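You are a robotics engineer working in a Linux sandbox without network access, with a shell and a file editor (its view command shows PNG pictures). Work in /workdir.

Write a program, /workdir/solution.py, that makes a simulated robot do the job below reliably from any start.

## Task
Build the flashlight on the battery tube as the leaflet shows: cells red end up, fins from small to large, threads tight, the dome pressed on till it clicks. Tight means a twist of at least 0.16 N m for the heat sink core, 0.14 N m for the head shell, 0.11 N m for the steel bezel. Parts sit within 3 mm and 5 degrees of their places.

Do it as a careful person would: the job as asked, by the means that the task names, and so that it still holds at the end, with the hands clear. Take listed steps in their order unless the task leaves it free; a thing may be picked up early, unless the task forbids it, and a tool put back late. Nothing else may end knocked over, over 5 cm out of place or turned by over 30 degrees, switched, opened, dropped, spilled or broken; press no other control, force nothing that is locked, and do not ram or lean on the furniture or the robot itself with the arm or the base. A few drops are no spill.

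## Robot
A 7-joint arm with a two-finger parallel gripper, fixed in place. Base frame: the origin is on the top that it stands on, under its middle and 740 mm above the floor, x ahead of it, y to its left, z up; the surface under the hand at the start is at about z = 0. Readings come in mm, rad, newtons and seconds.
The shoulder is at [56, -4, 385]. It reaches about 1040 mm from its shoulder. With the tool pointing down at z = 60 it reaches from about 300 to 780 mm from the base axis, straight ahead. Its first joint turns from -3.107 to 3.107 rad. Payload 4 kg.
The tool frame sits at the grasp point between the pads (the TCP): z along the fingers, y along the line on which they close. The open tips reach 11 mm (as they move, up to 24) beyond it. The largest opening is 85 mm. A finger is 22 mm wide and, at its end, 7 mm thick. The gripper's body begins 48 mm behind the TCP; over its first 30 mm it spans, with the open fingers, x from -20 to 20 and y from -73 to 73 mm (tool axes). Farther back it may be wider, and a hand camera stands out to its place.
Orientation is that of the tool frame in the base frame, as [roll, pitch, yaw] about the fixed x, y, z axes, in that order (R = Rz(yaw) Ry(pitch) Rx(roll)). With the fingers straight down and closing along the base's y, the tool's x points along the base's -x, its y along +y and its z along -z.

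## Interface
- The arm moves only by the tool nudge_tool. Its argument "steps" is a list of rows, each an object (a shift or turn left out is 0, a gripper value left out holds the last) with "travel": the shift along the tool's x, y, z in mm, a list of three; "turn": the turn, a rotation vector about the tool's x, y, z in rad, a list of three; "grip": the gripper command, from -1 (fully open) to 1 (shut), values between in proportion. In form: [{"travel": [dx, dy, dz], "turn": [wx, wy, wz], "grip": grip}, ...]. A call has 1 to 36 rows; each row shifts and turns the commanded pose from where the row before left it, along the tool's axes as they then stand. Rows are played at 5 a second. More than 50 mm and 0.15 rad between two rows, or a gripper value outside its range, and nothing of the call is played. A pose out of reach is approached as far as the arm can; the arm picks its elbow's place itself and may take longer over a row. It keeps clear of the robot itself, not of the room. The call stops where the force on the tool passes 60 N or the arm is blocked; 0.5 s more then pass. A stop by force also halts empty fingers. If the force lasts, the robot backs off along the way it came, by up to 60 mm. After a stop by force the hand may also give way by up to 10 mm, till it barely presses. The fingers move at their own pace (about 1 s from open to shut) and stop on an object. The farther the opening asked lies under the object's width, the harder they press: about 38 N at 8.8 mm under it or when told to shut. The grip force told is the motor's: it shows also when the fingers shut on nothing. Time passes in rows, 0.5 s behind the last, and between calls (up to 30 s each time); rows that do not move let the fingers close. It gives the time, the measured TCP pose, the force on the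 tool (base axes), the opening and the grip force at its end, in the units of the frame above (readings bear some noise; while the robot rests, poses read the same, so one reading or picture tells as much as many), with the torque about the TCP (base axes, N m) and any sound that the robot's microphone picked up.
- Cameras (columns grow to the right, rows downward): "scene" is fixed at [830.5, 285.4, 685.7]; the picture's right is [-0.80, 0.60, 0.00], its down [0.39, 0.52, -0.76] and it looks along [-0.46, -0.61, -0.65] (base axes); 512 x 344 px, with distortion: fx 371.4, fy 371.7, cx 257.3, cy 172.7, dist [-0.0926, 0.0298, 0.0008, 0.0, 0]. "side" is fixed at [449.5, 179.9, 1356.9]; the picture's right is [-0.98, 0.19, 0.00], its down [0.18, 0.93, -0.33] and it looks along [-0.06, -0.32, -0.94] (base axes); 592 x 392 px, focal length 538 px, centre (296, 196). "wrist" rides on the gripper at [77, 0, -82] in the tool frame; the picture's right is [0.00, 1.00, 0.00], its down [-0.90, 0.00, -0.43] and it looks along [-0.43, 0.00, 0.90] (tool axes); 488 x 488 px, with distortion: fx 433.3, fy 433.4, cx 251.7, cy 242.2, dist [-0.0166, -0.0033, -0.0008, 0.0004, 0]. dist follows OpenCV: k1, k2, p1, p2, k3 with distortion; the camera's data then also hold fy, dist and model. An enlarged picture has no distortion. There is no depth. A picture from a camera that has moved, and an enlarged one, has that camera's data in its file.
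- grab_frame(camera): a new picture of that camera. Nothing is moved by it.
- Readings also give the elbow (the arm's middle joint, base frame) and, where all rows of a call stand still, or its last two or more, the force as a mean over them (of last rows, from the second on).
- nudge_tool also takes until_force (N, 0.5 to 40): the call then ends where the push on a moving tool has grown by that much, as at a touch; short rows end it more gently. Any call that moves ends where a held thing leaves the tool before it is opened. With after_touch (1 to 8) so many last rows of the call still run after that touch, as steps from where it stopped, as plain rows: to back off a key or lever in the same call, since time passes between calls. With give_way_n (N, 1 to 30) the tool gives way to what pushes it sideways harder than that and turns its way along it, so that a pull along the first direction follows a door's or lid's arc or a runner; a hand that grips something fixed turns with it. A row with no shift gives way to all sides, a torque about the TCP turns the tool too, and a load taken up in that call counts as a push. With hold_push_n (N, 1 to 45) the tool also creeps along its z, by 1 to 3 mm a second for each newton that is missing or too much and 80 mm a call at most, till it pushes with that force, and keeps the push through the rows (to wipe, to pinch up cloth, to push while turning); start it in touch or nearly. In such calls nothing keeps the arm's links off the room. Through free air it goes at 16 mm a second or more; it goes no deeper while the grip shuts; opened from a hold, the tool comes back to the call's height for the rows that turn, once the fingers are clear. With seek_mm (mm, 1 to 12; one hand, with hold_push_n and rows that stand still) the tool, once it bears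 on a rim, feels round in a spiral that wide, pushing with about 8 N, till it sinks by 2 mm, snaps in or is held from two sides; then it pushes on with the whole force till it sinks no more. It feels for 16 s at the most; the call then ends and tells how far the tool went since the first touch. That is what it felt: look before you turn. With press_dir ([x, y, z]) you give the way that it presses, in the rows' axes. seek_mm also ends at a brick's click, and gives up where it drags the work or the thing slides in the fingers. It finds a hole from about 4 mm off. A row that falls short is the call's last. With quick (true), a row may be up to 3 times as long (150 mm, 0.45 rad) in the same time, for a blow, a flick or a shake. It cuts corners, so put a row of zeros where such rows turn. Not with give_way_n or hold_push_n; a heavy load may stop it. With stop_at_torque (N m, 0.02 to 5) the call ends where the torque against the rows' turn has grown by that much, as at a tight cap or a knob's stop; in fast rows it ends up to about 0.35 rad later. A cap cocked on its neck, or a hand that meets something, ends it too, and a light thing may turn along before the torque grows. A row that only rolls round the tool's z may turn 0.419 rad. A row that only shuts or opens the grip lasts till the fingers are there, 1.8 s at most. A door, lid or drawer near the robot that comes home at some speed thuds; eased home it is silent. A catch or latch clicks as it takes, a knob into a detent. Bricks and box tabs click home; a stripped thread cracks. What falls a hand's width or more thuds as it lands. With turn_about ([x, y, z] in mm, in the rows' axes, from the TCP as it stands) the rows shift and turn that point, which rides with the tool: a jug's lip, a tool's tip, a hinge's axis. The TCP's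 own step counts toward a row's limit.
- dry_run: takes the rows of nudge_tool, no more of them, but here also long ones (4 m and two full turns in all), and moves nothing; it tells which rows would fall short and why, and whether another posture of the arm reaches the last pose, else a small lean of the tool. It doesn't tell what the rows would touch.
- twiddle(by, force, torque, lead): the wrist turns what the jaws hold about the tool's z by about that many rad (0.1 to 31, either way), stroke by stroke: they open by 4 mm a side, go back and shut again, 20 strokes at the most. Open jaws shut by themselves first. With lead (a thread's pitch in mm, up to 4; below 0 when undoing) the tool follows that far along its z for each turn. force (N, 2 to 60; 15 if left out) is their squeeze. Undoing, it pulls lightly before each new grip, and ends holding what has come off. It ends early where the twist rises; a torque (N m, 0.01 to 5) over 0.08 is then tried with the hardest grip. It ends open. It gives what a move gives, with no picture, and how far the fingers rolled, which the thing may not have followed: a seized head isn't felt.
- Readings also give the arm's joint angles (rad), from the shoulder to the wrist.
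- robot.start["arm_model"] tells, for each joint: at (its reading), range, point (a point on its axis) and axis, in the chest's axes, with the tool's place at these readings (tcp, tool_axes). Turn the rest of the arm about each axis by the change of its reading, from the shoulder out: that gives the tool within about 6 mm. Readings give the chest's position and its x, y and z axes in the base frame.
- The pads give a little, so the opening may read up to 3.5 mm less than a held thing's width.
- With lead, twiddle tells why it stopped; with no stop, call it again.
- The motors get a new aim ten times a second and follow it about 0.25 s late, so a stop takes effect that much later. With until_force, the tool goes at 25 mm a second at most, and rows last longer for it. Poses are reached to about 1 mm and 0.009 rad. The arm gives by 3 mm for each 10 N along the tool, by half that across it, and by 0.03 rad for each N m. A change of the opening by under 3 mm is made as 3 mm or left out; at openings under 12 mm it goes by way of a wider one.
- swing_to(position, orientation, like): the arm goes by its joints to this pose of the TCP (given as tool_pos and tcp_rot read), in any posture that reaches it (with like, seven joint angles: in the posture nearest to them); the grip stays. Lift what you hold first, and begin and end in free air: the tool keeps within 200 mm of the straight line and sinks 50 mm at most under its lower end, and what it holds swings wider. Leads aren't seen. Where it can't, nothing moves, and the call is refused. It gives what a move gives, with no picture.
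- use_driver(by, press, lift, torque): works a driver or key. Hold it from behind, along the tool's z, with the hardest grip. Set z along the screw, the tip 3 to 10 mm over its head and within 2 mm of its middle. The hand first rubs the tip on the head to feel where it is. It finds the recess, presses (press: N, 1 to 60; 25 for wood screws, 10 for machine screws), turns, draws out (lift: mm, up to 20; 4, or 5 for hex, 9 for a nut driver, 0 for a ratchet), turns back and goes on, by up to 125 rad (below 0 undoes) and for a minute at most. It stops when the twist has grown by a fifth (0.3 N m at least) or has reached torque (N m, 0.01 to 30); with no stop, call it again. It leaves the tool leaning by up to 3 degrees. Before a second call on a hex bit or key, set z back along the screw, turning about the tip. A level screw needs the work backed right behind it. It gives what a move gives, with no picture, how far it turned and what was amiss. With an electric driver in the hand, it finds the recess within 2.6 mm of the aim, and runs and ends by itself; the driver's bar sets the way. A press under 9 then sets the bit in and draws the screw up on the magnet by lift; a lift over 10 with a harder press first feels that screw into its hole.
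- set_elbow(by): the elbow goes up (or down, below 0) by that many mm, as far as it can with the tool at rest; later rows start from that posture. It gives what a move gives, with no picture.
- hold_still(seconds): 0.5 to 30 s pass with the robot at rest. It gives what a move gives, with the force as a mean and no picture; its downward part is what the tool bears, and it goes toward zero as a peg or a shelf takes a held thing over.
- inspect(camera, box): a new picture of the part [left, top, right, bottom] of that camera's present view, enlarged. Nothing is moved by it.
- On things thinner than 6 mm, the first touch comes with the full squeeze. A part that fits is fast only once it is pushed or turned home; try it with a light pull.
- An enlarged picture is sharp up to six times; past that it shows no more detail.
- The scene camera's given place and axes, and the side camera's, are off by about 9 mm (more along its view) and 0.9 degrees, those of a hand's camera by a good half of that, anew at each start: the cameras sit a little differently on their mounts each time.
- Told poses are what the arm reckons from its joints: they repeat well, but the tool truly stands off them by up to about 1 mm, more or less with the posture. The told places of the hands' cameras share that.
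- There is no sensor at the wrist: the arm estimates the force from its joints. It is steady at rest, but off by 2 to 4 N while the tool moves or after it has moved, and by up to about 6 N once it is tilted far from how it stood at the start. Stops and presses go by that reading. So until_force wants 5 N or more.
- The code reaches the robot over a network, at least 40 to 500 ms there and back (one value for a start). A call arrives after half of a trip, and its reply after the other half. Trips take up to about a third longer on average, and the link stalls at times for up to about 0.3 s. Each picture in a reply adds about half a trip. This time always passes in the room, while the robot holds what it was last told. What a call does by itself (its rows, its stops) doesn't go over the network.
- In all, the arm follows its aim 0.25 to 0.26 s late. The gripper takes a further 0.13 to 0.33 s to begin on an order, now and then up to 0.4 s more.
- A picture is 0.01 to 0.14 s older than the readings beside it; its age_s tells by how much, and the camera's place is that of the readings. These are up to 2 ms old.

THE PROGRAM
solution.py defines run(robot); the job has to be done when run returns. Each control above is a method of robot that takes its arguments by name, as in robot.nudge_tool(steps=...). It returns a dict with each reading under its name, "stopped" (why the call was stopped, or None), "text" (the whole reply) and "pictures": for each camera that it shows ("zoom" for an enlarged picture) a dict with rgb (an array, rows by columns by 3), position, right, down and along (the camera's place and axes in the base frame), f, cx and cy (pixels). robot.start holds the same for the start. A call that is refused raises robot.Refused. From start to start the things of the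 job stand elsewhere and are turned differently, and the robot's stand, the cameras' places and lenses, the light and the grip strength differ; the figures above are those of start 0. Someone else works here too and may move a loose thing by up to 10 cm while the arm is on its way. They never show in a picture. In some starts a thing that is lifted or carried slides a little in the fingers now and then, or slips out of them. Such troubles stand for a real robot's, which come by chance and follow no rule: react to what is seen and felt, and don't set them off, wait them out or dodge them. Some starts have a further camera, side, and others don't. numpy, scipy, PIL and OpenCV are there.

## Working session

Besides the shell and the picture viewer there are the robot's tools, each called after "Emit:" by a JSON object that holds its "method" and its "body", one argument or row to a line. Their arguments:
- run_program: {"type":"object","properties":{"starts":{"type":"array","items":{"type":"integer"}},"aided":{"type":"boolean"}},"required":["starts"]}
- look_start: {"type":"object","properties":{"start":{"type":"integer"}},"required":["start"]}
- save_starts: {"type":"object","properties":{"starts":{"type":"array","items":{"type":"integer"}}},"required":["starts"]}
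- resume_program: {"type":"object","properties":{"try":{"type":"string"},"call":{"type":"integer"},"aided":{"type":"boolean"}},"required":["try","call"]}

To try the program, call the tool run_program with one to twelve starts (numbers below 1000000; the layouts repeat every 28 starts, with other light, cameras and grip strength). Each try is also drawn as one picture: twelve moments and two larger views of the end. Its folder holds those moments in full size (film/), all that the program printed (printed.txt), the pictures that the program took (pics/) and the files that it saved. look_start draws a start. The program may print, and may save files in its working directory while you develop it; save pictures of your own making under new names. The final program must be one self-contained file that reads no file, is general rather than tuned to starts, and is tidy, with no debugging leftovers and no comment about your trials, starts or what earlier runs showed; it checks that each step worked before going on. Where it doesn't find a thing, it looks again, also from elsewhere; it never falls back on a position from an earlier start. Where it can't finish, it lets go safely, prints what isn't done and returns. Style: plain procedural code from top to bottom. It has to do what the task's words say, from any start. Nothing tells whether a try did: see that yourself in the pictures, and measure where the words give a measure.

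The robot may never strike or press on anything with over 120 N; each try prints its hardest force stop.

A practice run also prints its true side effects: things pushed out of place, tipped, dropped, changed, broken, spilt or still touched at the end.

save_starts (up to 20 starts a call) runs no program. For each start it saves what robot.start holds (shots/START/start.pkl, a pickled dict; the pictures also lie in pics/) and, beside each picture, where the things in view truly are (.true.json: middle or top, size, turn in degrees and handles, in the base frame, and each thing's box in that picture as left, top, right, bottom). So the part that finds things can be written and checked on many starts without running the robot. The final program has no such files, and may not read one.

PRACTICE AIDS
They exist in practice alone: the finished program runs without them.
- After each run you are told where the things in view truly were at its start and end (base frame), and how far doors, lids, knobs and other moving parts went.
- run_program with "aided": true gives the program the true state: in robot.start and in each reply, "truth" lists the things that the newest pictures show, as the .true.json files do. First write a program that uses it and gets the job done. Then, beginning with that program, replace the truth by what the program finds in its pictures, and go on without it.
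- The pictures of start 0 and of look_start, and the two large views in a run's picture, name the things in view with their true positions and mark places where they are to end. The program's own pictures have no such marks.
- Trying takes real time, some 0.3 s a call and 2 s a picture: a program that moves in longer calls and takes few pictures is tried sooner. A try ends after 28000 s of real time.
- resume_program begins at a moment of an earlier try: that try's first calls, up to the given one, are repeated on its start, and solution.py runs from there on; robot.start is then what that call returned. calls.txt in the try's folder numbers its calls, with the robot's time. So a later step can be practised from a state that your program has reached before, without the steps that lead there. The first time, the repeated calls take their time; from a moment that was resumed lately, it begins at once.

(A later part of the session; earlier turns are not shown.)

```bash
cd /workdir; sed -n 900,1400p solution.py
```

```text
    """Find the tube and the error of the camera's mount together, from the plate's screws.

    The hand rolls at two heights over the tube and looks once from either side. The arm stands a little
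    off its readings in each posture, so each has an offset of its own, counted from the lowest one.
    """
    centre, yaw, view, pixels = find_plate(job)
    sightings, offsets = [(4, view, pixels)], np.zeros(12)
    outward = about_z(np.arctan2(centre[1], centre[0] - SHOULDER[0]) + np.pi)
    stations = ([(1, (0, 0, 280), spin) for spin in (2.2, 0.75, -0.75, -2.2)]
                + [(0, (0, 0, 128), spin) for spin in (-2.2, -0.75, 0.75, 2.2)]
                + [(2, (0, 120, 260), 1.2), (3, (0, -120, 260), 0.6)])

    def misses(x):
        screws = SCREWS @ about_z(x[8]).T + [x[6], x[7], 0]
        errors = [x[:6] / [30, 30, 30, 0.1, 0.1, 0.1], x[9:] * 0.6]
        for posture, view, pixels in sightings:
            view.eye, view.axes = remount(view.told, x)
            view.eye = view.eye + np.r_[0, 0, 0, x[9:]].reshape(-1, 3)[posture] - shared
            errors += [project(view, screws[index]) - pixel for index, pixel in pixels.items()]
        return np.concatenate(errors)

    for twist in (0, 0.4, -0.4):
        for posture, place, spin in stations:
            if travel(job, centre + outward @ place, outward @ about_z(spin + twist) @ DOWNWARD):
                view = look(job, centre + 10 * UP, 165)
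                pixels = find_screws(view, centre, yaw + np.arange(-0.045, 0.05, 0.015), 16)[2]
                if len(pixels) >= 2:
                    sightings.append((posture, view, pixels))
        shared = eye_offset(job)
        fit = least_squares(misses, np.r_[job.mount_error, centre[:2], yaw, offsets], x_scale="jac", loss="soft_l1")
        fit = least_squares(misses, fit.x, x_scale="jac", loss="cauchy", f_scale=0.6)
        job.mount_error, centre, yaw, offsets = fit.x[:6], np.append(fit.x[6:8], 0), fit.x[8], fit.x[9:]
        if len(sightings) >= 8 and np.median(np.abs(fit.fun[18:])) < 0.8:
            job.tube, job.plate_yaw = centre, yaw
            return
    raise RuntimeError("the camera could not be calibrated on the base plate")


def find_pockets(job):
    """The middles of the three cell pockets, from the gold pads at the bottom of the tube."""
    floor = job.tube + POCKET_FLOOR * UP
    for distance in (300, 360, 420):
        if fly_over(job, floor, distance):
            view = look(job, floor, 70)
            pads = np.concatenate([ring(r, 0, 120) for r in (9, 11.5, 14)])
            column, row = np.clip(project(view, floor + pads).round().astype(int), 0, len(view.rgb) - 1).T
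            gold = np.clip(view.rgb[row, column] @ np.array([1, 0, -1]) - 20, 0, 30) / 30
            wave = np.mean(gold * np.exp(3j * np.arctan2(pads[:, 1], pads[:, 0])))
            if abs(wave) > 0.1:
                return [floor + about_z((np.angle(wave) + 2 * np.pi * k) / 3) @ [POCKET_RADIUS, 0, 0] for k in range(3)]
    raise RuntimeError("the cell pockets were not seen")


def colour_cast(views):
    """How the camera tints the wood of the bench."""
    red, green, blue = np.log(np.concatenate([view.rgb[:300:4, ::4].reshape(-1, 3) for view in views]) + 6.0).T
    chroma = np.stack([red - green, blue - green], 1)[green > 4.6]
    return np.median(chroma[chroma[:, 0] - chroma[:, 1] > 0.17], 0) - np.mean(PAINTS["wood"], 0)[:2]


def survey_spots(job):
    """The middles of overlapping pictures of the whole work place."""
    steps = range(-360, 361, 180)
    return [bench_point(job, along, 170) for along in steps] + [bench_point(job, -along, -70) for along in steps]


def survey(job, spots, distance):
    return [look(job) for spot in spots if fly_over(job, spot, distance)]


# ---------------------------------------------------------------- finding the parts

def overhead(view, size=520):
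    """The picture as if the camera had looked straight down, at 0.8 pixels to the mm on the bench."""
    if "overhead" not in view.maps:
        axes, focal = np.diag([1.0, -1.0, -1.0]), 0.8 * view.eye[2]
        middle = 0.8 * (ray_to_level(view, np.array(view.rgb.shape[:2]) * [0.5, 0.45], 0) - view.eye) @ axes
        lens = np.array([[focal, 0, size / 2 - middle[0]], [0, focal, size / 2 - middle[1]], [0, 0, 1]])
        warp = view.lens @ view.axes.T @ axes @ np.linalg.inv(lens)
        flags = cv2.INTER_LINEAR | cv2.WARP_INVERSE_MAP
        view.maps["overhead"] = SimpleNamespace(
            rgb=cv2.warpPerspective(view.rgb, warp, (size, size), flags=flags, borderMode=cv2.BORDER_REFLECT),
            valid=cv2.warpPerspective(1 - finger_mask(view), warp, (size, size), flags=flags),
            eye=view.eye, axes=axes, lens=lens, balance=view.balance, maps={})
    return view.maps["overhead"]


def lowest_point(shape, pose):
    radii, heights = shape.corners.T
    return pose[0][2] + (np.maximum(heights, 0) * pose[1][2] - radii * np.hypot(*pose[1][:2])).min()


def middle_of(shape, pose):
    return pose[0] + pose[1] * shape.height / 2


def resting(shape, axis, level):
    """The pose of a part that has this axis, its middle over the origin and its lowest point at this level."""
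    origin = -axis * shape.height / 2
    return origin + UP * (level - lowest_point(shape, (origin, axis))), axis


def settled(job, item, pose, views, finest):
    """A nearly upright pose made to stand exactly on the bench, a mat or the part's stand, if the pictures agree."""
    best = fit_pose(item.shape, pose, views, [1, 1, 0, 0, 0, 0], finest=finest)
    bar, floors = 0.85 * best.edges, floor_under(job, pose[0] + ring(item.shape.radius + 8, 0, 16)).round()
    for level in {0 if floors.min() == 0 else MAT_TOP, MAT_TOP if floors.max() else 0, STANDS.get(item.name, -99)}:
        if pose[1][2] > 0.98 and -5 < pose[0][2] - level < 3.5:
            standing = (middle_of(item.shape, pose) * [1, 1, 0] + level * UP, UP)
            fit = fit_pose(item.shape, standing, views, [2, 2, 0, 0, 0, 0], finest=finest)
            if fit.edges > bar:
                best, bar = fit, fit.edges
    return best.pose


def likely_places(shape, poses, view, count):
    """The best matches in one picture for a part that rests as in one of these poses: (merit, pose)."""
    flat, half = overhead(view), 46
    step, band = (1, 5) if abs(poses[0][1][2]) > 0.7 else (2, 30)
    field = edge_map(flat, 1.1 * step)
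    layers = {paint: cv2.GaussianBlur(paint_map(flat, paint), (0, 0), step) for paint in set(shape.paints)}
    layers.update(x=field[..., 0], y=field[..., 1])
    layers = {name: (image * flat.valid)[::step, ::step] for name, image in layers.items()}
    probe = SimpleNamespace(rgb=np.zeros((2 * half + 1,) * 2), eye=view.eye * UP, axes=flat.axes,
                            lens=flat.lens.copy(), tool=None)
    probe.lens[:2, 2] = half

    def matched(layer, places, weights):
        kernel = np.zeros((2 * half // step + 1,) * 2, np.float32)
        np.add.at(kernel, tuple((project(probe, places) / step).round().astype(int).T[::-1]), weights)
        return cv2.filter2D(layers[layer], -1, kernel, borderType=cv2.BORDER_CONSTANT)

    for pose in poses:
        points, tangents = contour(probe, shape, pose, ())
        faces = pose[0] + shape.faces @ frame_of(pose[1]).T
        level = np.percentile(points[:, 2], 60, method="nearest")
        near = np.abs(points[:, 2] - level) < band
        seen = in_sight(probe, faces, [(shape, pose)]) & (np.abs(faces[:, 2] - level) < 2 * band)
        normal = 2 * np.arctan2(tangents[near, 0], tangents[near, 1])
        edges = (matched("x", points[near], np.cos(normal)) + matched("y", points[near], np.sin(normal))) / near.sum()
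        patches = {paint: faces[seen & (shape.paints == paint)] for paint in sorted(set(shape.paints[seen]))}
        paints = [matched(paint, patch, 1 / len(patch)) for paint, patch in patches.items()]
        merit = (0.2 + edges) * (0.25 + np.mean(paints or [edges], 0))
        rows, columns = np.nonzero((merit == cv2.dilate(merit, np.ones((15 // step,) * 2))) & (merit > 0.11))
        for i in np.argsort(-merit[rows, columns])[:count]:
            spot = ray_to_level(flat, (columns[i] * step, rows[i] * step), level)
            yield merit[rows[i], columns[i]], (pose[0] + spot * [1, 1, 0], pose[1])


def views_of(views, point, count=4):
    """The pictures that show a point best."""
    showing = [view for view in views if in_sight(view, point + ring(10, 0, 4), ()).all()]
    return sorted(showing, key=lambda view: np.linalg.norm(view.eye - point))[:count]


def bare_around(view, shape, pose):
    """How much of a narrow band round the part shows the bare bench or a mat."""
    outline = cv2.convexHull(project(view, hull_points(shape, pose)).astype(np.float32))[:, 0]
    spokes = outline - outline.mean(0)
    band = outline + spokes / np.linalg.norm(spokes, axis=1, keepdims=True) * 4 * pixels_per_mm(view, pose[0])
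    return bareness(view, tuple(np.clip(band, 0, len(view.rgb) - 1).round().astype(int).T[::-1])).mean()


def resting_axes(shape, lowest=-1.0):
    """The axes in which a part can rest, in one group for each face of its hull."""
    hull = cv2.convexHull(np.float32(np.vstack([shape.corners, shape.corners * [-1, 1]])), clockwise=False)[:, 0]
    slopes = [0.0]
    for side in sorted(np.roll(hull, -1, 0) - hull, key=lambda side: -np.linalg.norm(side)):
        slope = abs(np.arctan2(side[1], side[0]))
        if np.linalg.norm(side) > 3.5 and np.cos(slope) >= lowest and min(abs(slope - other) for other in slopes) > 0.4:
            slopes.append(slope)
    return [[about_z(heading) @ about_y(slope) @ UP for heading in np.arange(16) * np.pi / 8] if np.sin(slope) > 0.3
            else [UP * np.sign(np.cos(slope))] for slope in slopes]


def fallen_axes(name):
    return resting_axes(SHAPES[name], -0.2 if name in REVERSIBLE else -1)


def in_holder(name, pose):
    """An upright cell may stand in a holder."""
    return name == "cell" and abs(pose[1][2]) > 0.7


def candidates(name, shape, poses, views, count, allowed):
    """Fitted guesses for a kind of part that rests as in one of these poses, with their merits."""
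    guesses = [guess for view in views for guess in likely_places(shape, poses, view, 2 * count)]
    tried, found = [], []
    for _, pose in sorted(guesses, key=lambda guess: -guess[0]):
        middle = middle_of(shape, pose)
        if any(np.linalg.norm(middle - other) < 12 and axis @ pose[1] > 0.7 for other, axis in tried):
            continue
        showing = allowed(shape, pose) and views_of(views, middle)
        if not showing:
            continue
        tried.append((middle, pose[1]))
        rise, lean = (5, 0.15) if len(showing) > 1 else (1.5, 0.03)
        fit = fit_pose(shape, pose, showing, [3, 3, rise, lean, lean, 0.15], finest=0.9)
        bare = 0.45 if in_holder(name, pose) else np.mean([bare_around(view, shape, fit.pose) for view in showing])
        astray = min(abs(lowest_point(shape, fit.pose) - level) for level in (2, STANDS.get(name, 2)))
        merit = fit.edges * min(0.15 + fit.paint, 0.8) * min(0.35 + bare, 0.9) * np.interp(astray, [7, 25], [1, 0.4])
        found.append(new_item(name, shape, fit.pose, showing, merit))
        if len(tried) >= count:
            break
    return found


def new_item(name, shape, pose, views=(), merit=1.0):
    return SimpleNamespace(name=name, shape=shape, pose=pose, views=list(views), merit=merit)


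def take_stock(job, views):
    """Find the parts in the pictures and list them; the most telling kinds come first."""
    def allowed(shape, pose):
        in_the_open = height_over(job, job.bulk, middle_of(shape, pose)) >= 0
        return in_the_open and not crowded(shape, pose, job.loose + job.built)

    wanted = list(ORDER)
    for group in SEARCH_ORDER:
        found = []
        for name in group:
            shape = SHAPES["lens on stand" if name == "lens" else name]
            for axes in resting_axes(shape, -0.5)[:2 if name in ("cell", "core") else 1]:
                poses = [resting(shape, axis, STANDS.get(name, 3)) for axis in axes]
                found += candidates(name, shape, poses, views, ORDER.count(name) + 4 + len(axes) // 4, allowed)
        for item in sorted(found, key=lambda item: -item.merit):
            if item.name in wanted and item.merit > 0.11 and not crowded(item.shape, item.pose, job.loose):
                wanted.remove(item.name)
                item.pose, item.shape = settled(job, item, item.pose, item.views, 0.9), SHAPES[item.name]
                job.loose.append(item)
                if not in_holder(item.name, item.pose):
                    raise_to(job, job.clutter, hull_points(item.shape, item.pose), 8, erase=True)
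    job.unseen = wanted
    forget_maps(views)


def crowded(shape, pose, others):
    """Whether a part in this pose would run into one of the others."""
    spine = pose[0] + np.outer([0.2, 0.5, 0.8], pose[1] * shape.height)
    for other in others:
        line = other.pose[0] + np.outer([0.2, 0.5, 0.8], other.pose[1] * other.shape.height)
        if np.linalg.norm((spine[:, None] - line)[..., :2], axis=-1).min() < 0.55 * (shape.radius + other.shape.radius):
            return True
    return False


def strays(job, name, views):
    """Guesses, best first, for a part that may lie anyhow; the known things and the emptied stands are left out."""
    def allowed(shape, pose):
        middle = middle_of(shape, pose)
        taken = [middle_of(item.shape, item.pose) for item in job.loose]
        if shape is SHAPES["lens"]:
            taken += [points.mean(0) for points in job.stands]
        return (height_over(job, job.floor, middle) > -25 and not stack_near(job, middle, 28)
                and all(np.linalg.norm((middle - other)[:2]) > 12 for other in taken))

    kinds = [(SHAPES[name], axes, 5) for axes in fallen_axes(name)]
    if name in STANDS:
        kinds.append((SHAPES["lens on stand" if name == "lens" else name], [UP], STANDS[name]))
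    found = []
    for shape, axes, level in kinds:
        poses = [resting(shape, axis, level) for axis in axes]
        found += candidates(name, shape, poses, views, 6 + len(axes) // 4, allowed)
    found += newcomers(job, name, views)
    forget_maps(views)
    for item in found:
        middle = middle_of(item.shape, item.pose)
        cluttered = height_over(job, job.clutter, middle * [1, 1, 0] + ring(item.shape.radius - 2, 1, 16)) < 0
        leads = sum(np.linalg.norm(middle - lead) < 25 for lead in job.leads)
        item.merit *= 0.5 ** leads * (1 - 0.6 * cluttered.mean() * (name not in job.unseen))
    return sorted(found, key=lambda item: -item.merit)


def newcomers(job, name, views):
    """Guesses at the places that were bare and now show something unknown."""
    shape, images = SHAPES[name], [1 - bareness(view) ** 3 for view in views]
    for view, image in zip(views, images):
        for item in job.loose + job.built:
            pixels = project(view, hull_points(item.shape, item.pose)).round().astype(np.int32)
            cv2.fillConvexPoly(image, cv2.convexHull(pixels), 0)
    hits, seen = votes(job, views, images, 10)
    bare = widened(job, np.maximum(known_heights(job), job.clutter), 6) <= MAT_TOP
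    fresh = cv2.morphologyEx(np.uint8(bare & (hits > 0.6 * seen + 0.1)), cv2.MORPH_OPEN, np.ones((3, 3)))
    _, _, stats, cells = cv2.connectedComponentsWithStats(cv2.morphologyEx(fresh, cv2.MORPH_CLOSE, np.ones((7, 7))))
    shares = stats[:, cv2.CC_STAT_AREA] * job.ground.grain ** 2 / (2 * shape.radius * max(shape.height, shape.radius))
    return [new_item(name, shape, (on_floor(job, off_sheet(job.ground, cell)), UP), merit=min(0.1 + 0.4 * share, 0.3))
            for share, cell in zip(shares, cells) if 0.2 < share < 3]


def recognised(job, name, fit):
    """Whether a fit shows the part, and has not caught on a stand or on a part that is already built in."""
    shape, (least_paint, least_sum) = SHAPES[name], LEAST_MATCH[name]
    middle = middle_of(shape, fit.pose)
    if stack_near(job, middle, 25):
        buried = middle[2] < job.seat[2] + min(shape.height / 2, shape.radius) - 6
    else:
        floor = min(floor_under(job, middle + ring(shape.radius + 8, 0, 16)).min(), MAT_TOP)
        buried = lowest_point(shape, fit.pose) < floor - 7
    twin = any(item.name == name and np.linalg.norm(middle - middle_of(shape, item.pose)) < 6 for item in job.built)
    matches = fit.edges > 0.48 and fit.paint > least_paint and fit.edges + fit.paint / 2 > least_sum
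    return matches and not buried and not twin


def stack_near(job, place, reach):
    """The built parts as solids, if they stand within reach of a place."""
    return [(item.shape, item.pose) for item in job.built] if np.linalg.norm((place - job.tube)[:2]) < reach else []


def solids_round(job, item):
    """The known things that may hide some of a loose part."""
    near = [other for other in job.loose if other is not item and np.linalg.norm(other.pose[0] - item.pose[0]) < 90]
    return stack_near(job, item.pose[0], 90) + [(other.shape, other.pose) for other in near]


def examine(job, item):
    """Find out from two sides how a part lies, or else how it leans on something; False if it is not there."""
    shape, middle = SHAPES[item.name], middle_of(item.shape, item.pose)
    floor = floor_under(job, middle) if item.shape is shape else STANDS[item.name]
    item.shape, solids = shape, solids_round(job, item)
    views = [look(job, middle, span_of(shape) + 45)
             for along in (-55, 55) if fly_over(job, middle + about_z(job.heading) @ [along, 0, 0], 250)]

    def merit(fit):
        height = lowest_point(shape, fit.pose) - floor
        return fit.edges + fit.paint / 2 - np.interp(height, [-20, -8, 0, 8], [0.6, 0.1, 0, 0.1])

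    def best_fit(guesses, spread):
        rough = [fit_pose(shape, guess, views, [spread] * 3 + [0.25] * 3, finest=spread / 5) for guess in guesses]
        fine = [fit_pose(shape, fit.pose, views, [2] * 3 + [0.1] * 3, solids=solids, finest=0.3)
                for fit in sorted(rough, key=merit)[-6:]]
        return max(fine, key=lambda fit: merit(fit) + recognised(job, item.name, fit))

    def lying(axis, level, offset=0):
        return resting(shape, axis, level)[0] + middle * [1, 1, 0] + offset, axis

    lowest = lowest_point(shape, item.pose)
    levels = [floor] + [lowest] * int(lowest > floor + 8)
    fit = best_fit([(middle - axis * shape.height / 2, axis) for axis in (item.pose[1], -item.pose[1])]
                   + [lying(axis, level) for axes in fallen_axes(item.name) for axis in axes for level in levels], 5)
    if fit.paint > 0.5 and not recognised(job, item.name, fit):
        slopes = (0.6, 1.2) if item.name in REVERSIBLE else (0.6, 1.2, 1.95, 2.55)
        leaning = best_fit([lying(about_z(turn + step * np.pi / 5) @ about_y(slope) @ UP, floor, offset)
                            for turn, offset in enumerate([0, *ring(shape.radius / 2, 0, 6)])
                            for slope in slopes for step in range(10)], min(shape.radius / 4, 5))
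        fit = leaning if leaning.edges > 0.6 else fit
    origin, axis = fit.pose
    if item.name in REVERSIBLE and axis[2] < 0:
        origin, axis = origin + axis * shape.height, -axis
    item.pose = settled(job, item, (origin, axis), views, 0.3) if axis[2] > 0.98 else (origin, axis)
    item.views = views
    forget_maps(views)
    return recognised(job, item.name, fit)


def hunches(job, name, near):
    """Where a part that went missing may be without showing from afar: on the stack, or right under that place."""
    places = [] if stack_near(job, near, 45) else [(on_floor(job, near), 0.2)]
    if stack_near(job, near, 100):
        places.append((job.tube + max(item.pose[0][2] + item.shape.height for item in job.built) * UP, 0.25))
    return [new_item(name, SHAPES[name], (place, UP), merit=merit) for place, merit in places]


def search(job, name, near):
    """Find a part that is not where it was: round that place, all over the bench, by the robot's base, at the rims."""
    by_base = np.array([(110, 60, 0), (110, -40, 0), (100, -120, 0), (0, -130, 0)])
    rims = [bench_point(job, *spot)
            for spot in ((-520, -180), (-520, 60), (0, 330), (270, 330), (560, 170), (560, -70))]
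    staggered = [spot + about_z(job.heading) @ [90, 60, 0] for spot in survey_spots(job)]
    rounds = [(survey_spots(job), 470, 0.08), (by_base, 280, 0.1), (rims, 450, 0.1), (staggered, 400, 0.05)]
    if near is not None:
        rounds.insert(0, ([near * [1, 1, 0] + about_z(job.heading) @ [along, 0, 0] for along in (-50, 50)], 430, 0.17))
    refuted = []
    for spots, distance, bar in rounds:
        items = [item for item in strays(job, name, survey(job, spots, distance)) if item.merit > bar]
        if near is not None and not refuted:
            items = sorted(items + hunches(job, name, near), key=lambda item: -item.merit)
        allowance = len(refuted) + 4
        for item in items:
            middle = middle_of(item.shape, item.pose)
            if len(refuted) < allowance and all(np.linalg.norm(middle - other) > 15 for other in refuted):
                if examine(job, item):
                    job.loose.append(item)
                    job.leads.append(middle_of(item.shape, item.pose))
                    update_skyline(job)
                    return
                refuted.append(middle)
    raise RuntimeError(f"the {name} was not found")


# ---------------------------------------------------------------- taking hold of a part

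def on_stand(item):
    return item.pose[0][2] == STANDS.get(item.name)


def grip_for(item):
    """The gasket's wall cannot be pinched while the peg of its stand fills it, nor the board's coil from below."""
    highest = item.pose[0][2] + item.shape.radius * np.hypot(*item.pose[1][:2])
    if item.name == "gasket" and item.pose[0][2] > 9.5 and highest < 15.5:
        return "gasket on stand"
    return "board rim" if item.name == "board" and item.pose[1][2] < 0 else item.name


def grasp_pose(item, grasp):
    """The tool pose that has the part's axis between the pads, pitched against the fingers.

    Steep pitches take the part from its side, and on a stand the tips can reach below it.
    The soft gasket is taken by its wall, deep enough for the inner finger to bear on its flange.
    """
    width, height, _ = GRIPS[grasp.grip]
    origin, axis = item.pose
    hinge = unit(np.cross(UP, axis)) if abs(axis[2]) < 0.9999 else about_z(np.arctan2(origin[1], origin[0])) @ [0, 1, 0]
    frame = np.column_stack([np.cross(hinge, axis), hinge, axis])
    rot = frame @ about_z(grasp.yaw) @ DOWNWARD @ about_y(grasp.pitch) @ about_z(grasp.roll)
    if grasp.side is None:
        anchor = np.array([np.clip(-30 * np.sin(grasp.pitch), -7, 7), wall_offset(grasp.grip), tip_reach(width)])
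        drop, (radii, heights) = (11 - abs(anchor[0])) * abs(np.sin(grasp.pitch)), item.shape.corners.T
        reaches_under = item.name in SLIDERS or item.name != "gasket" and abs(grasp.pitch) > SLANTS[item.name]
        if abs(grasp.pitch) > 2:
            height = min(heights[radii > item.shape.radius - 1.2].max() + 4, item.shape.height - 3) - drop
        elif on_stand(item) and reaches_under:
            anchor[0], height = anchor[0] / 2, -1.5
        else:
            height += drop
    else:
        share, depth = grasp.side
        anchor = np.array([0, 0, tip_reach(width) - (depth - 11 * abs(np.cos(grasp.pitch))) / abs(np.sin(grasp.pitch))])
        height = share * item.shape.height
    return origin + height * axis - rot @ anchor, rot


def wall_offset(grip):
    return SHAPES[grip].radius - GRIPS[grip][0] / 2 if grip == "gasket" else 0


def way_out(rot):
    """The steepest direction in which the open fingers come away from a part."""
    return unit(UP - rot[:, 1] * rot[2, 1])


def hindrance(job, maps, points):
    """A cost for how deep and how closely these points come to the things on the bench."""
    return sum(weight * np.clip(0.5 - height_over(job, heights, points).min(), 0, 12) for weight, heights in maps)


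def hindrance_maps(job, without=None):
    known = known_heights(job, without)
    return [(3.0, known), (0.5, widened(job, known, 4)), (0.1, widened(job, known, 10)),
            (0.3, job.clutter), (0.05, widened(job, job.clutter, 10)), (0.05, widened(job, 3 * job.clutter, 4))]


def strain(joints):
    """A cost for a wrist that is wound up or bent to the side."""
    return 0.1 * abs(joints[6]) + 3 * max(abs(joints[4]) - 1.1, 0)


def grasp_styles(item):
    """The ways to take a part, as (cost, grip, pitch, roll, side).

    For a grasp from the side, side holds the share of the part's length and the tips' depth past its axis.
    The last ways serve only to turn a part over or to get it out of a tight place.
    """
    grip, tall = grip_for(item), item.shape.height > 20
    sideways = tall or item.pose[1][2] < 0.9
    per_radian = 12 if item.name == "gasket" else 3
    pitches = [0, 7, -7, 14, -14, 22, -22, 32, -32, 45, -45] + ([] if sideways else [52, 58, 64])
    styles = [(per_radian * abs(pitch) + 2 * (abs(pitch) > SLANTS[item.name]), grip, pitch, 0, None)
              for pitch in np.radians(pitches)]
    shares = (0.6, 0.45, 0.8) + (0.25,) * (item.name == "cell") if tall else (0.4, 0.1, -0.2)
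    deep = min(GRIPS[grip][0] / 2 - 2.5, 14.5)
    for pitch in np.radians([58, 68, 78, 88, 115, -65, -90, -112, -118, -125, -135] if sideways else []):
        cost = 3 * pitch + 2 if 0 < pitch < 1.6 else 13 + 12 * max(-pitch - 1.95, 0)
        corner = 11 * abs(np.cos(pitch))
        depths = [(3 * (depth < deep and pitch > -1.9), depth)
                  for depth in (deep, corner + 2) if corner < depth <= deep]
        styles += [(cost + 3 * abs(share - shares[0]) + extra, grip, pitch, 0, (share, depth))
                   for share in shares for extra, depth in depths]
    if item.pose[1][2] < -0.5:
        styles += [(21, grip, pitch, 0, None) for pitch in np.radians([180, 165, -165, 150, -150])]
    if grip + " ends" in GRIPS:
        styles += [(13, grip + " ends", np.pi / 2, roll, (0.5, 4)) for roll in (np.pi / 2, -np.pi / 2)]
    return styles


def hits_stack(job, points):
    return height_over(job, job.stack, points)[points[:, 2] > 10].min() < -2


def misses_at(job, item):
    return sum(np.linalg.norm(pos - middle_of(item.shape, item.pose)) < 45 for pos, _ in job.misses)


def plan_grasp(job, item):
    """The best grasp of a part, straight from above wherever that can be done; None if there is none."""
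    maps, misses, grasps = hindrance_maps(job, item), misses_at(job, item), []
    for cost, grip, pitch, roll, side in grasp_styles(item):
        for play in (18, 8):
            width = GRIPS[grip][0]
            opening = min(width + play, WIDE_OPEN)
            hand = np.vstack([finger_points(opening), finger_points(width), hand_points(opening)])
            for yaw in np.arange(24) * np.pi / 12:
```

```bash
cd /workdir; sed -n 1400,1900p solution.py
```

```text
            for yaw in np.arange(24) * np.pi / 12:
                grasp = SimpleNamespace(grip=grip, yaw=yaw, pitch=pitch, roll=roll, side=side, opening=opening)
                pos, rot = grasp_pose(item, grasp)
                if rot[2, 2] > -0.36 or abs(rot[2, 1]) > 0.6:
                    continue
                joints = [joints_for(pos + rise * way_out(rot), rot, 0.08) for rise in (0, HOVER)]
                points = pos + hand @ rot.T
                if joints[0] is None or joints[1] is None or hits_stack(job, points):
                    continue
                tried = sum(np.linalg.norm(pos - other) < 8 and abs(rot[:, 1] @ closing) > 0.95
                            for other, closing in job.misses)
                grasp.trouble = hindrance(job, maps, points) + 2.5 * tried ** 2
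                lean = 3 * abs(rot[2, 1]) + (2 + 4 * misses + grasp.trouble) * (1 + rot[2, 2])
                grasp.cost = cost + grasp.trouble + lean + max(map(strain, joints)) + 0.6 * (play < 18)
                grasps.append(grasp)
    return min(grasps, key=lambda grasp: grasp.cost, default=None)


def drag_clear(job, item):
    """Slide a part over the bench into the open, with the shut fingertips on its top; False if there is no room."""
    maps, hull = hindrance_maps(job, item), hull_points(item.shape, item.pose)
    heights, hand = np.maximum(known_heights(job, item), job.clutter), np.vstack([finger_points(0), hand_points(0)])
    around = middle_of(item.shape, item.pose) * [1, 1, 0] + ring(item.shape.radius + 20, hull[:, 2].min(), 32)

    def blocked(points):
        return (height_over(job, heights, points) < -2.5).mean()

    def cost(step):
        repeats = sum(unit(step) @ unit(other) > 0.6 for other in job.drags)
        return blocked(around + step) + sum(3 * blocked(hull + share * step) for share in (0.2, 0.5, 1)) + 0.3 * repeats

    step = min(ring(45, 0, 16), key=cost)
    job.drags.append(step)
    options = []
    for point in hull[hull[:, 2] > hull[:, 2].max() - 1.5]:
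        for rot in (about_z(yaw) @ DOWNWARD for yaw in np.arange(12) * np.pi / 6):
            pos = point + tip_reach(0) * UP
            joints = [joints_for(pos + offset, rot, 0.08) for offset in (step, 30 * UP)]
            points = np.vstack([pos + share * step + hand @ rot.T for share in (0, 0.5, 1)])
            if joints[0] is not None and joints[1] is not None and not hits_stack(job, points):
                options.append((hindrance(job, maps, points) + strain(joints[0]) + point @ step / 2000, pos, rot))
    if not options:
        return False
    _, pos, rot = min(options, key=lambda option: option[0])
    if not travel(job, pos + 30 * UP, rot, 0):
        return False
    if lower(job, [4] * 5 + [1.5] * 10, force=6) and job.pos[2] < pos[2] + 5:
        follow(job, between(job.aim, (job.aim[0] + step, rot), 6), hold_push_n=8)
        lose_aim(job)
        item.pose = (item.pose[0] + step, item.pose[1])
    job.misses.clear()
    shift(job, HOVER * UP, 20)
    return True


def look_at(job, shape, pose):
    return look(job, middle_of(shape, pose), span_of(shape) + 30)


def measure(job, item):
    """Measure a loose part from close by; False if it is no longer there."""
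    view = look_at(job, item.shape, item.pose)
    for spread in ([3, 3, 1, 0.04, 0.04, 0.04], [4, 4, 4, 0.2, 0.2, 0.2]):
        fit = fit_pose(item.shape, item.pose, [view], spread, solids=solids_round(job, item), finest=0.3)
        moved = np.linalg.norm(middle_of(item.shape, fit.pose) - middle_of(item.shape, item.pose))
        if recognised(job, item.name, fit) and moved < 10:
            if item.views and moved < 4:
                fit = fit_pose(item.shape, fit.pose, [view] + item.views, [1, 1, 1.5, 0.05, 0.05, 0.05], finest=0.3)
                forget_maps(item.views)
            item.pose = settled(job, item, fit.pose, [view], 0.2)
            return True
    return False


def held_pose(job):
    origin, axis = job.held.in_hand
    return job.pos + job.rot @ origin, job.rot @ axis


def lower(job, lengths, direction=-UP, force=7):
    """Feel forward by rows of these lengths; gives why the move was stopped, if it was."""
    poses = [(job.aim[0] + direction * length, job.aim[1]) for length in np.cumsum(lengths)]
    return follow(job, poses, until_force=force)["stopped"]


def let_go(job):
    """Open the jaws a little and draw them off the part."""
    set_jaws(job, min(job.opening + 12, WIDE_OPEN))
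    job.held = None
    shift(job, HOVER * way_out(job.rot), 20)


def close_on(job, item, grasp):
    """From over a measured part, go down round it and shut the jaws; False if that fails."""
    poses = [grasp_pose(item, SimpleNamespace(**dict(vars(grasp), yaw=yaw))) for yaw in np.arange(72) * np.pi / 36]
    pos, rot = min(poses, key=lambda pose: np.abs(pose[1] - job.aim[1]).sum())
    out, (width, _, squeeze) = way_out(rot), GRIPS[grasp.grip]
    follow(job, between(job.aim, (pos + (HOVER - 15) * out, rot)))
    touched = lower(job, [5] * 6 + [3] * 4, -out, 8)
    miss = pos - job.pos
    if not touched and not lower(job, [np.linalg.norm(miss) / 3] * 3, unit(miss), 8):
        set_jaws(job, width - squeeze)
        if -min(4.5 if grasp.grip == "gasket" else 3, squeeze - 0.5) < job.opening - width < 2.5:
            return True
        set_jaws(job, grasp.opening)
    shift(job, HOVER * out, 20)
    return False


def pick_up(job, item):
    """Try once to take a loose part and lift it; False if it is no longer where it was thought to be."""
    grasp = plan_grasp(job, item)
    hemmed_in = grasp is None or grasp.trouble > 13 and not job.drags or misses_at(job, item) > 2
    slides = lowest_point(item.shape, item.pose) < 3.5 and not in_holder(item.name, item.pose)
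    if hemmed_in and slides and drag_clear(job, item) or grasp is None:
        return False
    pos, rot = grasp_pose(item, grasp)
    job.misses.append((pos, rot[:, 1]))
    if not travel(job, pos + HOVER * way_out(rot), rot, grasp.opening):
        return True
    planned, grip = item.pose, grip_for(item)
    if not measure(job, item):
        return False
    changed = angle_between(planned[1], item.pose[1]) > 0.15 or np.linalg.norm(planned[0] - item.pose[0]) > 7
    if changed or grip_for(item) != grip or not close_on(job, item, grasp):
        return True
    job.misses, job.drags, job.leads = [], [], []
    note_stand(job, item)
    if grasp.grip == "gasket on stand":
        unseat(job, item)
        return True
    origin, axis = job.rot.T @ (item.pose[0] - job.pos), job.rot.T @ item.pose[1]
    if not grasp.roll:
        origin[1], axis = wall_offset(grasp.grip), unit(axis * [1, 0, 1])
    item.in_hand = (origin, axis)
    if stack_near(job, item.pose[0], 30) and lower(job, [1] * 5 + [3] * 5, UP, 6):
        let_go(job)
        return True
    item.views, item.gripped, job.held = [], job.opening, item
    strike_off(job, item)
    update_skyline(job)
    lift(job)
    return True


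def lift(job):
    """Lift the held part gently, and draw it out from under the robot's base plate where that overhangs it."""
    hull = hull_points(job.held.shape, held_pose(job))
    ahead, behind = (PEDESTAL.max(0) + 8 - hull.min(0))[:2], (PEDESTAL.min(0) - 8 - hull.max(0))[:2]
    steps = [rise * UP for rise in (2, 5, 10, 16, 24, 36, 50)]
    if ahead.min() > 0 > behind.max():
        aside = min([*np.eye(2, 3) * ahead[:, None], *np.eye(2, 3) * behind[:, None]], key=np.linalg.norm)
        steps = [step for step in steps if step[2] < max(PEDESTAL_GAP - hull[:, 2].max(), 3)]
        steps += [steps[-1] + aside * share for share in (0.3, 0.6, 1)] + [aside + rise * UP for rise in (45, 80, 110)]
    follow(job, [(job.aim[0] + step, job.aim[1]) for step in steps])


def strike_off(job, item):
    job.loose = [other for other in job.loose if other is not item]


def note_stand(job, item):
    """The stand that a part leaves behind is in the way from now on."""
    if on_stand(item):
        bore = item.shape.corners[:, 0].min() or 5
        job.stands += [item.pose[0] + ring(item.shape.radius - 2, 0, 16), item.pose[0] + ring(bore, 5.3, 16)]


def unseat(job, item):
    """Shift the gasket onto the peg of its stand, where its wall can be pinched.

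    Held across, it gives way and slides out at once, so it is flicked up and pushed along by one finger.
    """
    maps, (start, rot) = hindrance_maps(job, item), job.aim
    points = np.vstack([finger_points(job.opening + 12), hand_points(job.opening)]) @ rot.T + start + 13 * UP
    way = min((rot[:, 1] * side for side in (1, -1)), key=lambda way: hindrance(job, maps, points + 22 * way))
    follow(job, [(start + rise * UP + push * way, rot) for rise, push in ((15, 0), (14, 8), (13, 22))])
    item.pose = (item.pose[0] + 3 * UP + (job.pos - start) * [1, 1, 0], unit(UP + 0.2 * way))
    item.views = []
    let_go(job)


def still_holding(job):
    return job.opening > job.held.gripped - 2.5


def check_hold(job):
    """Measure how the part sits in the fingers; False if it is not seen there."""
    item = job.held
    view = look_at(job, item.shape, held_pose(job))
    pos, rot = view.tool
    expected, best = (pos + rot @ item.in_hand[0], rot @ item.in_hand[1]), (0, None)
    for spread in ([1, 0.3, 0.6, 0.01, 0.03, 0], [3, 0.5, 3, 0.03, 0.2, 0], [6, 1, 6, 0.06, 0.5, 0]):
        fit = fit_pose(item.shape, expected, [view], spread, rot)
        merit = fit.edges - 0.02 * np.linalg.norm(middle_of(item.shape, fit.pose) - middle_of(item.shape, expected))
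        if merit > best[0] + 0.04:
            best = (merit, fit.pose)
        if best[0] > 0.66:
            break
    if best[0] > 0.4:
        item.in_hand = (rot.T @ (best[1][0] - pos), rot.T @ best[1][1])
    return best[0] > 0.4


def placing_lean(job):
    """The hand's rotation that brings the held part as near upright as the bench leaves room for.

    A part that cannot be stood up that way is put down as it is.
    """
    axis = job.held.in_hand[1]
    hull, hand = hull_points(job.held.shape, job.held.in_hand), hand_points(job.opening)
    righting = Rotation.from_matrix(frame_of(-axis).T).as_rotvec()
    least = 1 - 0.17 / max(slant(job), 0.17) if job.held.name == "cell" else 0
    for share in np.linspace(1, least, 61) if abs(axis[1]) < 0.7 else []:
        rot = DOWNWARD @ turned(righting * share)
        if (hand @ rot[2]).min() > (hull @ rot[2]).min() + 3:
            return rot if rot[2] @ axis > -0.15 else DOWNWARD
    return DOWNWARD


def tipping_pull(job, rot):
    """The level move that tips a part onto its underside as the jaws open, if it can only be set down on its rim."""
    axis = rot @ job.held.in_hand[1]
    return -45 * unit(axis * [1, 1, 0]) if slant(job) > 1.9 and -0.15 < axis[2] < 0.9 else np.zeros(3)


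def placing_pose(job, place, yaw):
    """The tool pose that sets the held part down on this place."""
    origin, axis = job.held.in_hand
    rot = about_z(yaw) @ placing_lean(job)
    return resting(job.held.shape, rot @ axis, 0)[0] + place - rot @ origin, rot


def slant(job):
    """The angle between the held part and the fingers."""
    return angle_between(job.held.in_hand[1], -UP)


def plan_placing(job, places):
    """The best of these places for the held part, and the hand's yaw there; None if none is in reach."""
    maps = hindrance_maps(job)
    points = np.vstack([finger_points(job.opening + 12, 8), hand_points(job.opening + 12)])
    options = []
    for yaw in np.arange(24) * np.pi / 12:
        offset, rot = placing_pose(job, np.zeros(3), yaw)
        swept = np.vstack([points @ rot.T, points @ rot.T + tipping_pull(job, rot)])
        for extra, place in places:
            pos = place + offset
            joints = [joints_for(pos + rise * UP, rot, 0.1) for rise in (0, HOVER + 20)]
            if joints[0] is not None and joints[1] is not None:
                effort = 0.1 * np.abs(joints[0] - job.joints).sum() + max(map(strain, joints))
                options.append((extra + hindrance(job, maps, pos + swept) + effort, place, yaw))
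    return min(options, key=lambda option: option[0])[1:] if options else None


def free_places(job, spots, radius):
    """Those spots that are level and empty and that the hand reaches from straight above, each with a cost."""
    heights, places = np.maximum(known_heights(job), job.clutter), []
    discs = [np.vstack([ring(r, 0, 32) for r in np.arange(reach, 0, -8)]) for reach in (radius, radius + 30)]
    for spot in spots:
        near, wide = (-height_over(job, heights, spot + disc) for disc in discs)
        rot = about_z(np.arctan2(spot[1], spot[0]) + np.pi) @ DOWNWARD
        level = np.ptp(near) == 0 and near[0] <= MAT_TOP
        if level and all(joints_for(spot + z * UP, rot, 0.1) is not None for z in (20, 100)):
            places.append((0.02 * np.ptp(wide) + abs(np.linalg.norm(spot) - 480) / 200, spot + near[0] * UP))
    return sorted(places, key=lambda entry: entry[0])[:40]


def stand_up(job):
    """Stand the held part on a free place, so that it can be taken afresh from straight above."""
    item = job.held
    spots = [bench_point(job, along, forward) for along in range(-300, 361, 30) for forward in range(-60, 241, 30)]
    places = free_places(job, spots, 45) or free_places(job, spots, 32)
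    while True:
        plan = plan_placing(job, places)
        if plan is None:
            raise RuntimeError(f"there is no free place for the {item.name}")
        place, yaw = plan
        arrived = travel(job, *placing_pose(job, place + 25 * UP, yaw))
        if not still_holding(job):
            return
        if arrived:
            break
        places = [entry for entry in places if np.linalg.norm(entry[1] - place) > 70]
    check_hold(job)
    follow(job, between(job.aim, placing_pose(job, place + 12 * UP, yaw), 10, 0.06), until_force=8)
    lower(job, [2] * 4 + [1] * 12, force=6)
    (origin, axis), pull = held_pose(job), tipping_pull(job, job.rot)
    if pull.any():
        follow(job, between(job.aim, (job.aim[0] + pull, job.aim[1]), 15), min(job.opening + 12, WIDE_OPEN))
    axis = UP if axis[2] > 0.9 or pull.any() else axis
    item.pose = ((origin + 0.55 * pull) * [1, 1, 0] + resting(item.shape, axis, place[2])[0] * UP, axis)
    let_go(job)
    job.loose.append(item)
    update_skyline(job)


def fetch(job, name, near):
    """Get a part of this kind into the fingers, pointing along them; near is where one went missing."""
    for _ in range(40):
        items = [item for item in job.loose if item.name == name]
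        if job.held and not still_holding(job):
            job.held, near = None, job.pos
            set_jaws(job, WIDE_OPEN)
        elif job.held and slant(job) < SLANTS[name]:
            return
        elif job.held:
            stand_up(job)
        elif not items or near is not None:
            search(job, name, near)
            near = None
        else:
            item = max(items, key=lambda item: item.pose[0][2] - 20 * misses_at(job, item) + 40 * item.pose[1][2])
            if not pick_up(job, item):
                strike_off(job, item)
                near = middle_of(item.shape, item.pose)
    raise RuntimeError(f"the {name} could not be picked up")


# ---------------------------------------------------------------- building

def line_up(job, place):
    """Bring the held part's underside over the place; the arm misses small moves, so it sinks as it corrects."""
    for _ in range(4):
        miss = (place - held_pose(job)[0]) * [1, 1, 0]
        if np.linalg.norm(miss) < 0.45:
            break
        shift(job, miss - UP)


def insert(job, name, seat, attempt):
    """Lower the held part to where it is let go or screwed on; False if it does not get there.

    Each further attempt aims a little to another side. A ring that is well on the core slides home by itself.
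    """
    entry, stop = SEATS[name][1], seat[2] + SEATS[name][2] - SEATS[name][0]
    over = seat * [1, 1, 0] + entry * UP
    plan = plan_placing(job, [(0, over + 10 * UP)])
    if not plan or not travel(job, *placing_pose(job, over + 22 * UP, plan[1])):
        return False
    if not still_holding(job) or not check_hold(job) or slant(job) > 1.3 * SLANTS[name]:
        return False
    follow(job, between(job.aim, placing_pose(job, over + 10 * UP, plan[1]), 10, 0.06))
    line_up(job, over - 0.8 * job.rot[:, 0] * (name == "spacer") + about_z(2.4 * attempt) @ [0.6 * (attempt > 1), 0, 0])
    depth = held_pose(job)[0][2] - stop + 2
    slide = max(entry - stop - 14, 0)
    first, count = int(min(depth - slide, held_pose(job)[0][2] - entry + 10)), int(np.ceil(slide / 4))
    rows = [1] * first + [slide / max(count, 1)] * count + [1] * int(round(depth - slide - first))
    stopped = lower(job, rows, force=6)
    if name in SLIDERS and held_pose(job)[0][2] < entry - 11:
        return True
    if stopped and name not in SLIDERS and still_holding(job) and held_pose(job)[0][2] > stop + 2:
        heed(job, job.robot.nudge_tool(steps=[{}] * 2, hold_push_n=10, seek_mm=3))
        lose_aim(job)
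    if still_holding(job) and held_pose(job)[0][2] > stop + 2:
        lower(job, [2] * 4 + [4] * int((entry + 12 - held_pose(job)[0][2]) / 4), UP, 8)
        return False
    return True


def screw_tight(job, name):
    """Turn the part down till it is tight; False if the twist never rises."""
    for _ in range(4):
        reply = heed(job, job.robot.twiddle(by=25, force=25, torque=2 * THREADS[name], lead=1.5))
        lose_aim(job)
        if reply["stopped"]:
            return "torque" in reply["stopped"]
    return False


def press_dome(job, seat):
    """Press on the dome's top with shut fingers, harder and harder; True once it has clicked."""
    top = seat + (SHAPES["dome"].height + tip_reach(0)) * UP
    set_jaws(job, 0)
    follow(job, between(job.aim, (top + 12 * UP, about_z(np.arctan2(*-job.rot[1::-1, 0])) @ DOWNWARD), 20))
    if lower(job, [1] * 18, force=6):
        for force in (15, 25, 35, 45):
            if not clicked(job):
                heed(job, job.robot.nudge_tool(steps=[{}] * 8, hold_push_n=force))
        if not clicked(job):
            heed(job, job.robot.nudge_tool(steps=[{"travel": [0, 0, 1]}] * 3 + [{}] * 3))
        heed(job, job.robot.nudge_tool(steps=[{"travel": [0, 0, -5]}] * 5))
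        lose_aim(job)
    shift(job, 35 * UP, 20)
    set_jaws(job, 60)
    return clicked(job)


def clicked(job):
    return "snap" in job.heard or "click" in job.heard


def find_on_stack(job, name, seat):
    """The pose of a part that is on or over its seat; None if it is seen there from no side."""
    shape, solids, drop = SHAPES[name], stack_near(job, seat, 30), SEATS[name][1] - seat[2]
    for attempt in range(3):
        guesses = [(0, [0.7, 0.7, 3, 0.04, 0.04, 0.04])]
        if attempt:
            spin = about_z(2 * attempt - 3) @ about_z(np.arctan2(seat[1], seat[0])) @ DOWNWARD
            travel(job, seat * [1, 1, 0] + (SEATS[name][1] + shape.height + 50) * UP, spin, WIDE_OPEN)
            guesses += [(height, [3, 3, 5, 0.2, 0.2, 0.2]) for height in np.linspace(0, drop, int(drop / 10) + 2)]
        extra = drop / 2 if attempt else 0
        view = look(job, seat + (extra + shape.height / 2) * UP, span_of(shape) + 30 + extra)
        fits = [fit_pose(shape, (seat + height * UP, UP), [view], spread, solids=solids) for height, spread in guesses]
        fit = max(fits, key=lambda fit: fit.edges + fit.paint / 4 + recognised(job, name, fit))
        if recognised(job, name, fit):
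            return fit.pose
    return None


def is_seated(pose, seat):
    return np.linalg.norm((pose[0] - seat)[:2]) < 6 and pose[0][2] - seat[2] < 4.2 and pose[1][2] > np.cos(0.13)


def fit_part(job, name, seat):
    """Fetch a part and fit it, afresh wherever it goes astray; one that slips out may still fall into its seat."""
    missing_near = None
    for attempt in range(10):
        fetch(job, name, missing_near)
        job.heard = ""
        placed = insert(job, name, seat, attempt)
        missing_near = None if still_holding(job) and not placed else job.pos
        if missing_near is None:
            if attempt % 3 == 2:
                stand_up(job)
            continue
        fast = name not in THREADS or still_holding(job) and screw_tight(job, name)
        let_go(job)
        pose = find_on_stack(job, name, seat) if stack_near(job, missing_near, 100) else None
        if pose and fast and is_seated(pose, seat) and (name != "dome" or press_dome(job, seat)):
            add_to_stack(job, name, seat)
            update_skyline(job)
            return
        if pose:
            job.loose.append(new_item(name, SHAPES[name], pose))
            missing_near = None
    raise RuntimeError(f"the {name} could not be fitted")


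# ---------------------------------------------------------------- the whole job

def new_job(robot):
    """All that is known about the arm, the camera, the bench and the parts."""
    job = SimpleNamespace(robot=robot, camera=as_view(robot.start["pictures"]["wrist"]), mount_error=np.zeros(6),
                          balance=np.zeros(2), held=None, heard="", loose=[], built=[], stands=[], misses=[],
                          drags=[], leads=[], eye_offsets=[], ground=sheet(np.zeros(2), 0, (10, 10), 2))
    heed(job, robot.start)
    lose_aim(job)
    job.skyline = np.full(job.ground.size[::-1], 280.0)
    return job


def prepare(job):
    """Find the tube, calibrate the camera on it, and find the parts."""
    shift(job, 90 * UP)
    find_work_place(job)
    calibrate(job)
    if abs(job.plate_yaw - job.heading) < 0.35:
        lay_out(job, job.tube - about_z(job.plate_yaw) @ TUBE_ON_BENCH, job.plate_yaw)
    add_to_stack(job, "tube", job.tube)
    views = survey(job, survey_spots(job), 470)
    job.balance[:] = colour_cast(views)
    map_bench(job, views)
    take_stock(job, views)
    update_skyline(job)
    job.pockets = find_pockets(job)


def build(job):
    """Fit the parts one after the other."""
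    for index in range(len(job.built) - 1, len(ORDER)):
        name = ORDER[index]
        seat = job.pockets[index] if name == "cell" else job.tube + SEATS[name][0] * UP
        if name == "spacer":
            seat = seat + 13 * ORDER[:index].count("spacer") * UP
        job.seat = seat
        fit_part(job, name, seat)


def give_up(job, trouble):
    """Put down whatever is in the fingers and say what is left to do."""
    print(f"Not done: {trouble}. Still to fit: {', '.join(ORDER[max(len(job.built) - 1, 0):])}.")
    if job.held:
        try:
            stand_up(job)
        except (RuntimeError, job.robot.Refused):
            pass
    if job.held:
        lower(job, [4] * 100)
        let_go(job)


def run(robot):
    job = new_job(robot)
    try:
        prepare(job)
        build(job)
        print("Done: every part is seated, the threads are tight and the dome has clicked.")
    except Exception as trouble:
        give_up(job, trouble)
    shift(job, 60 * UP)
```

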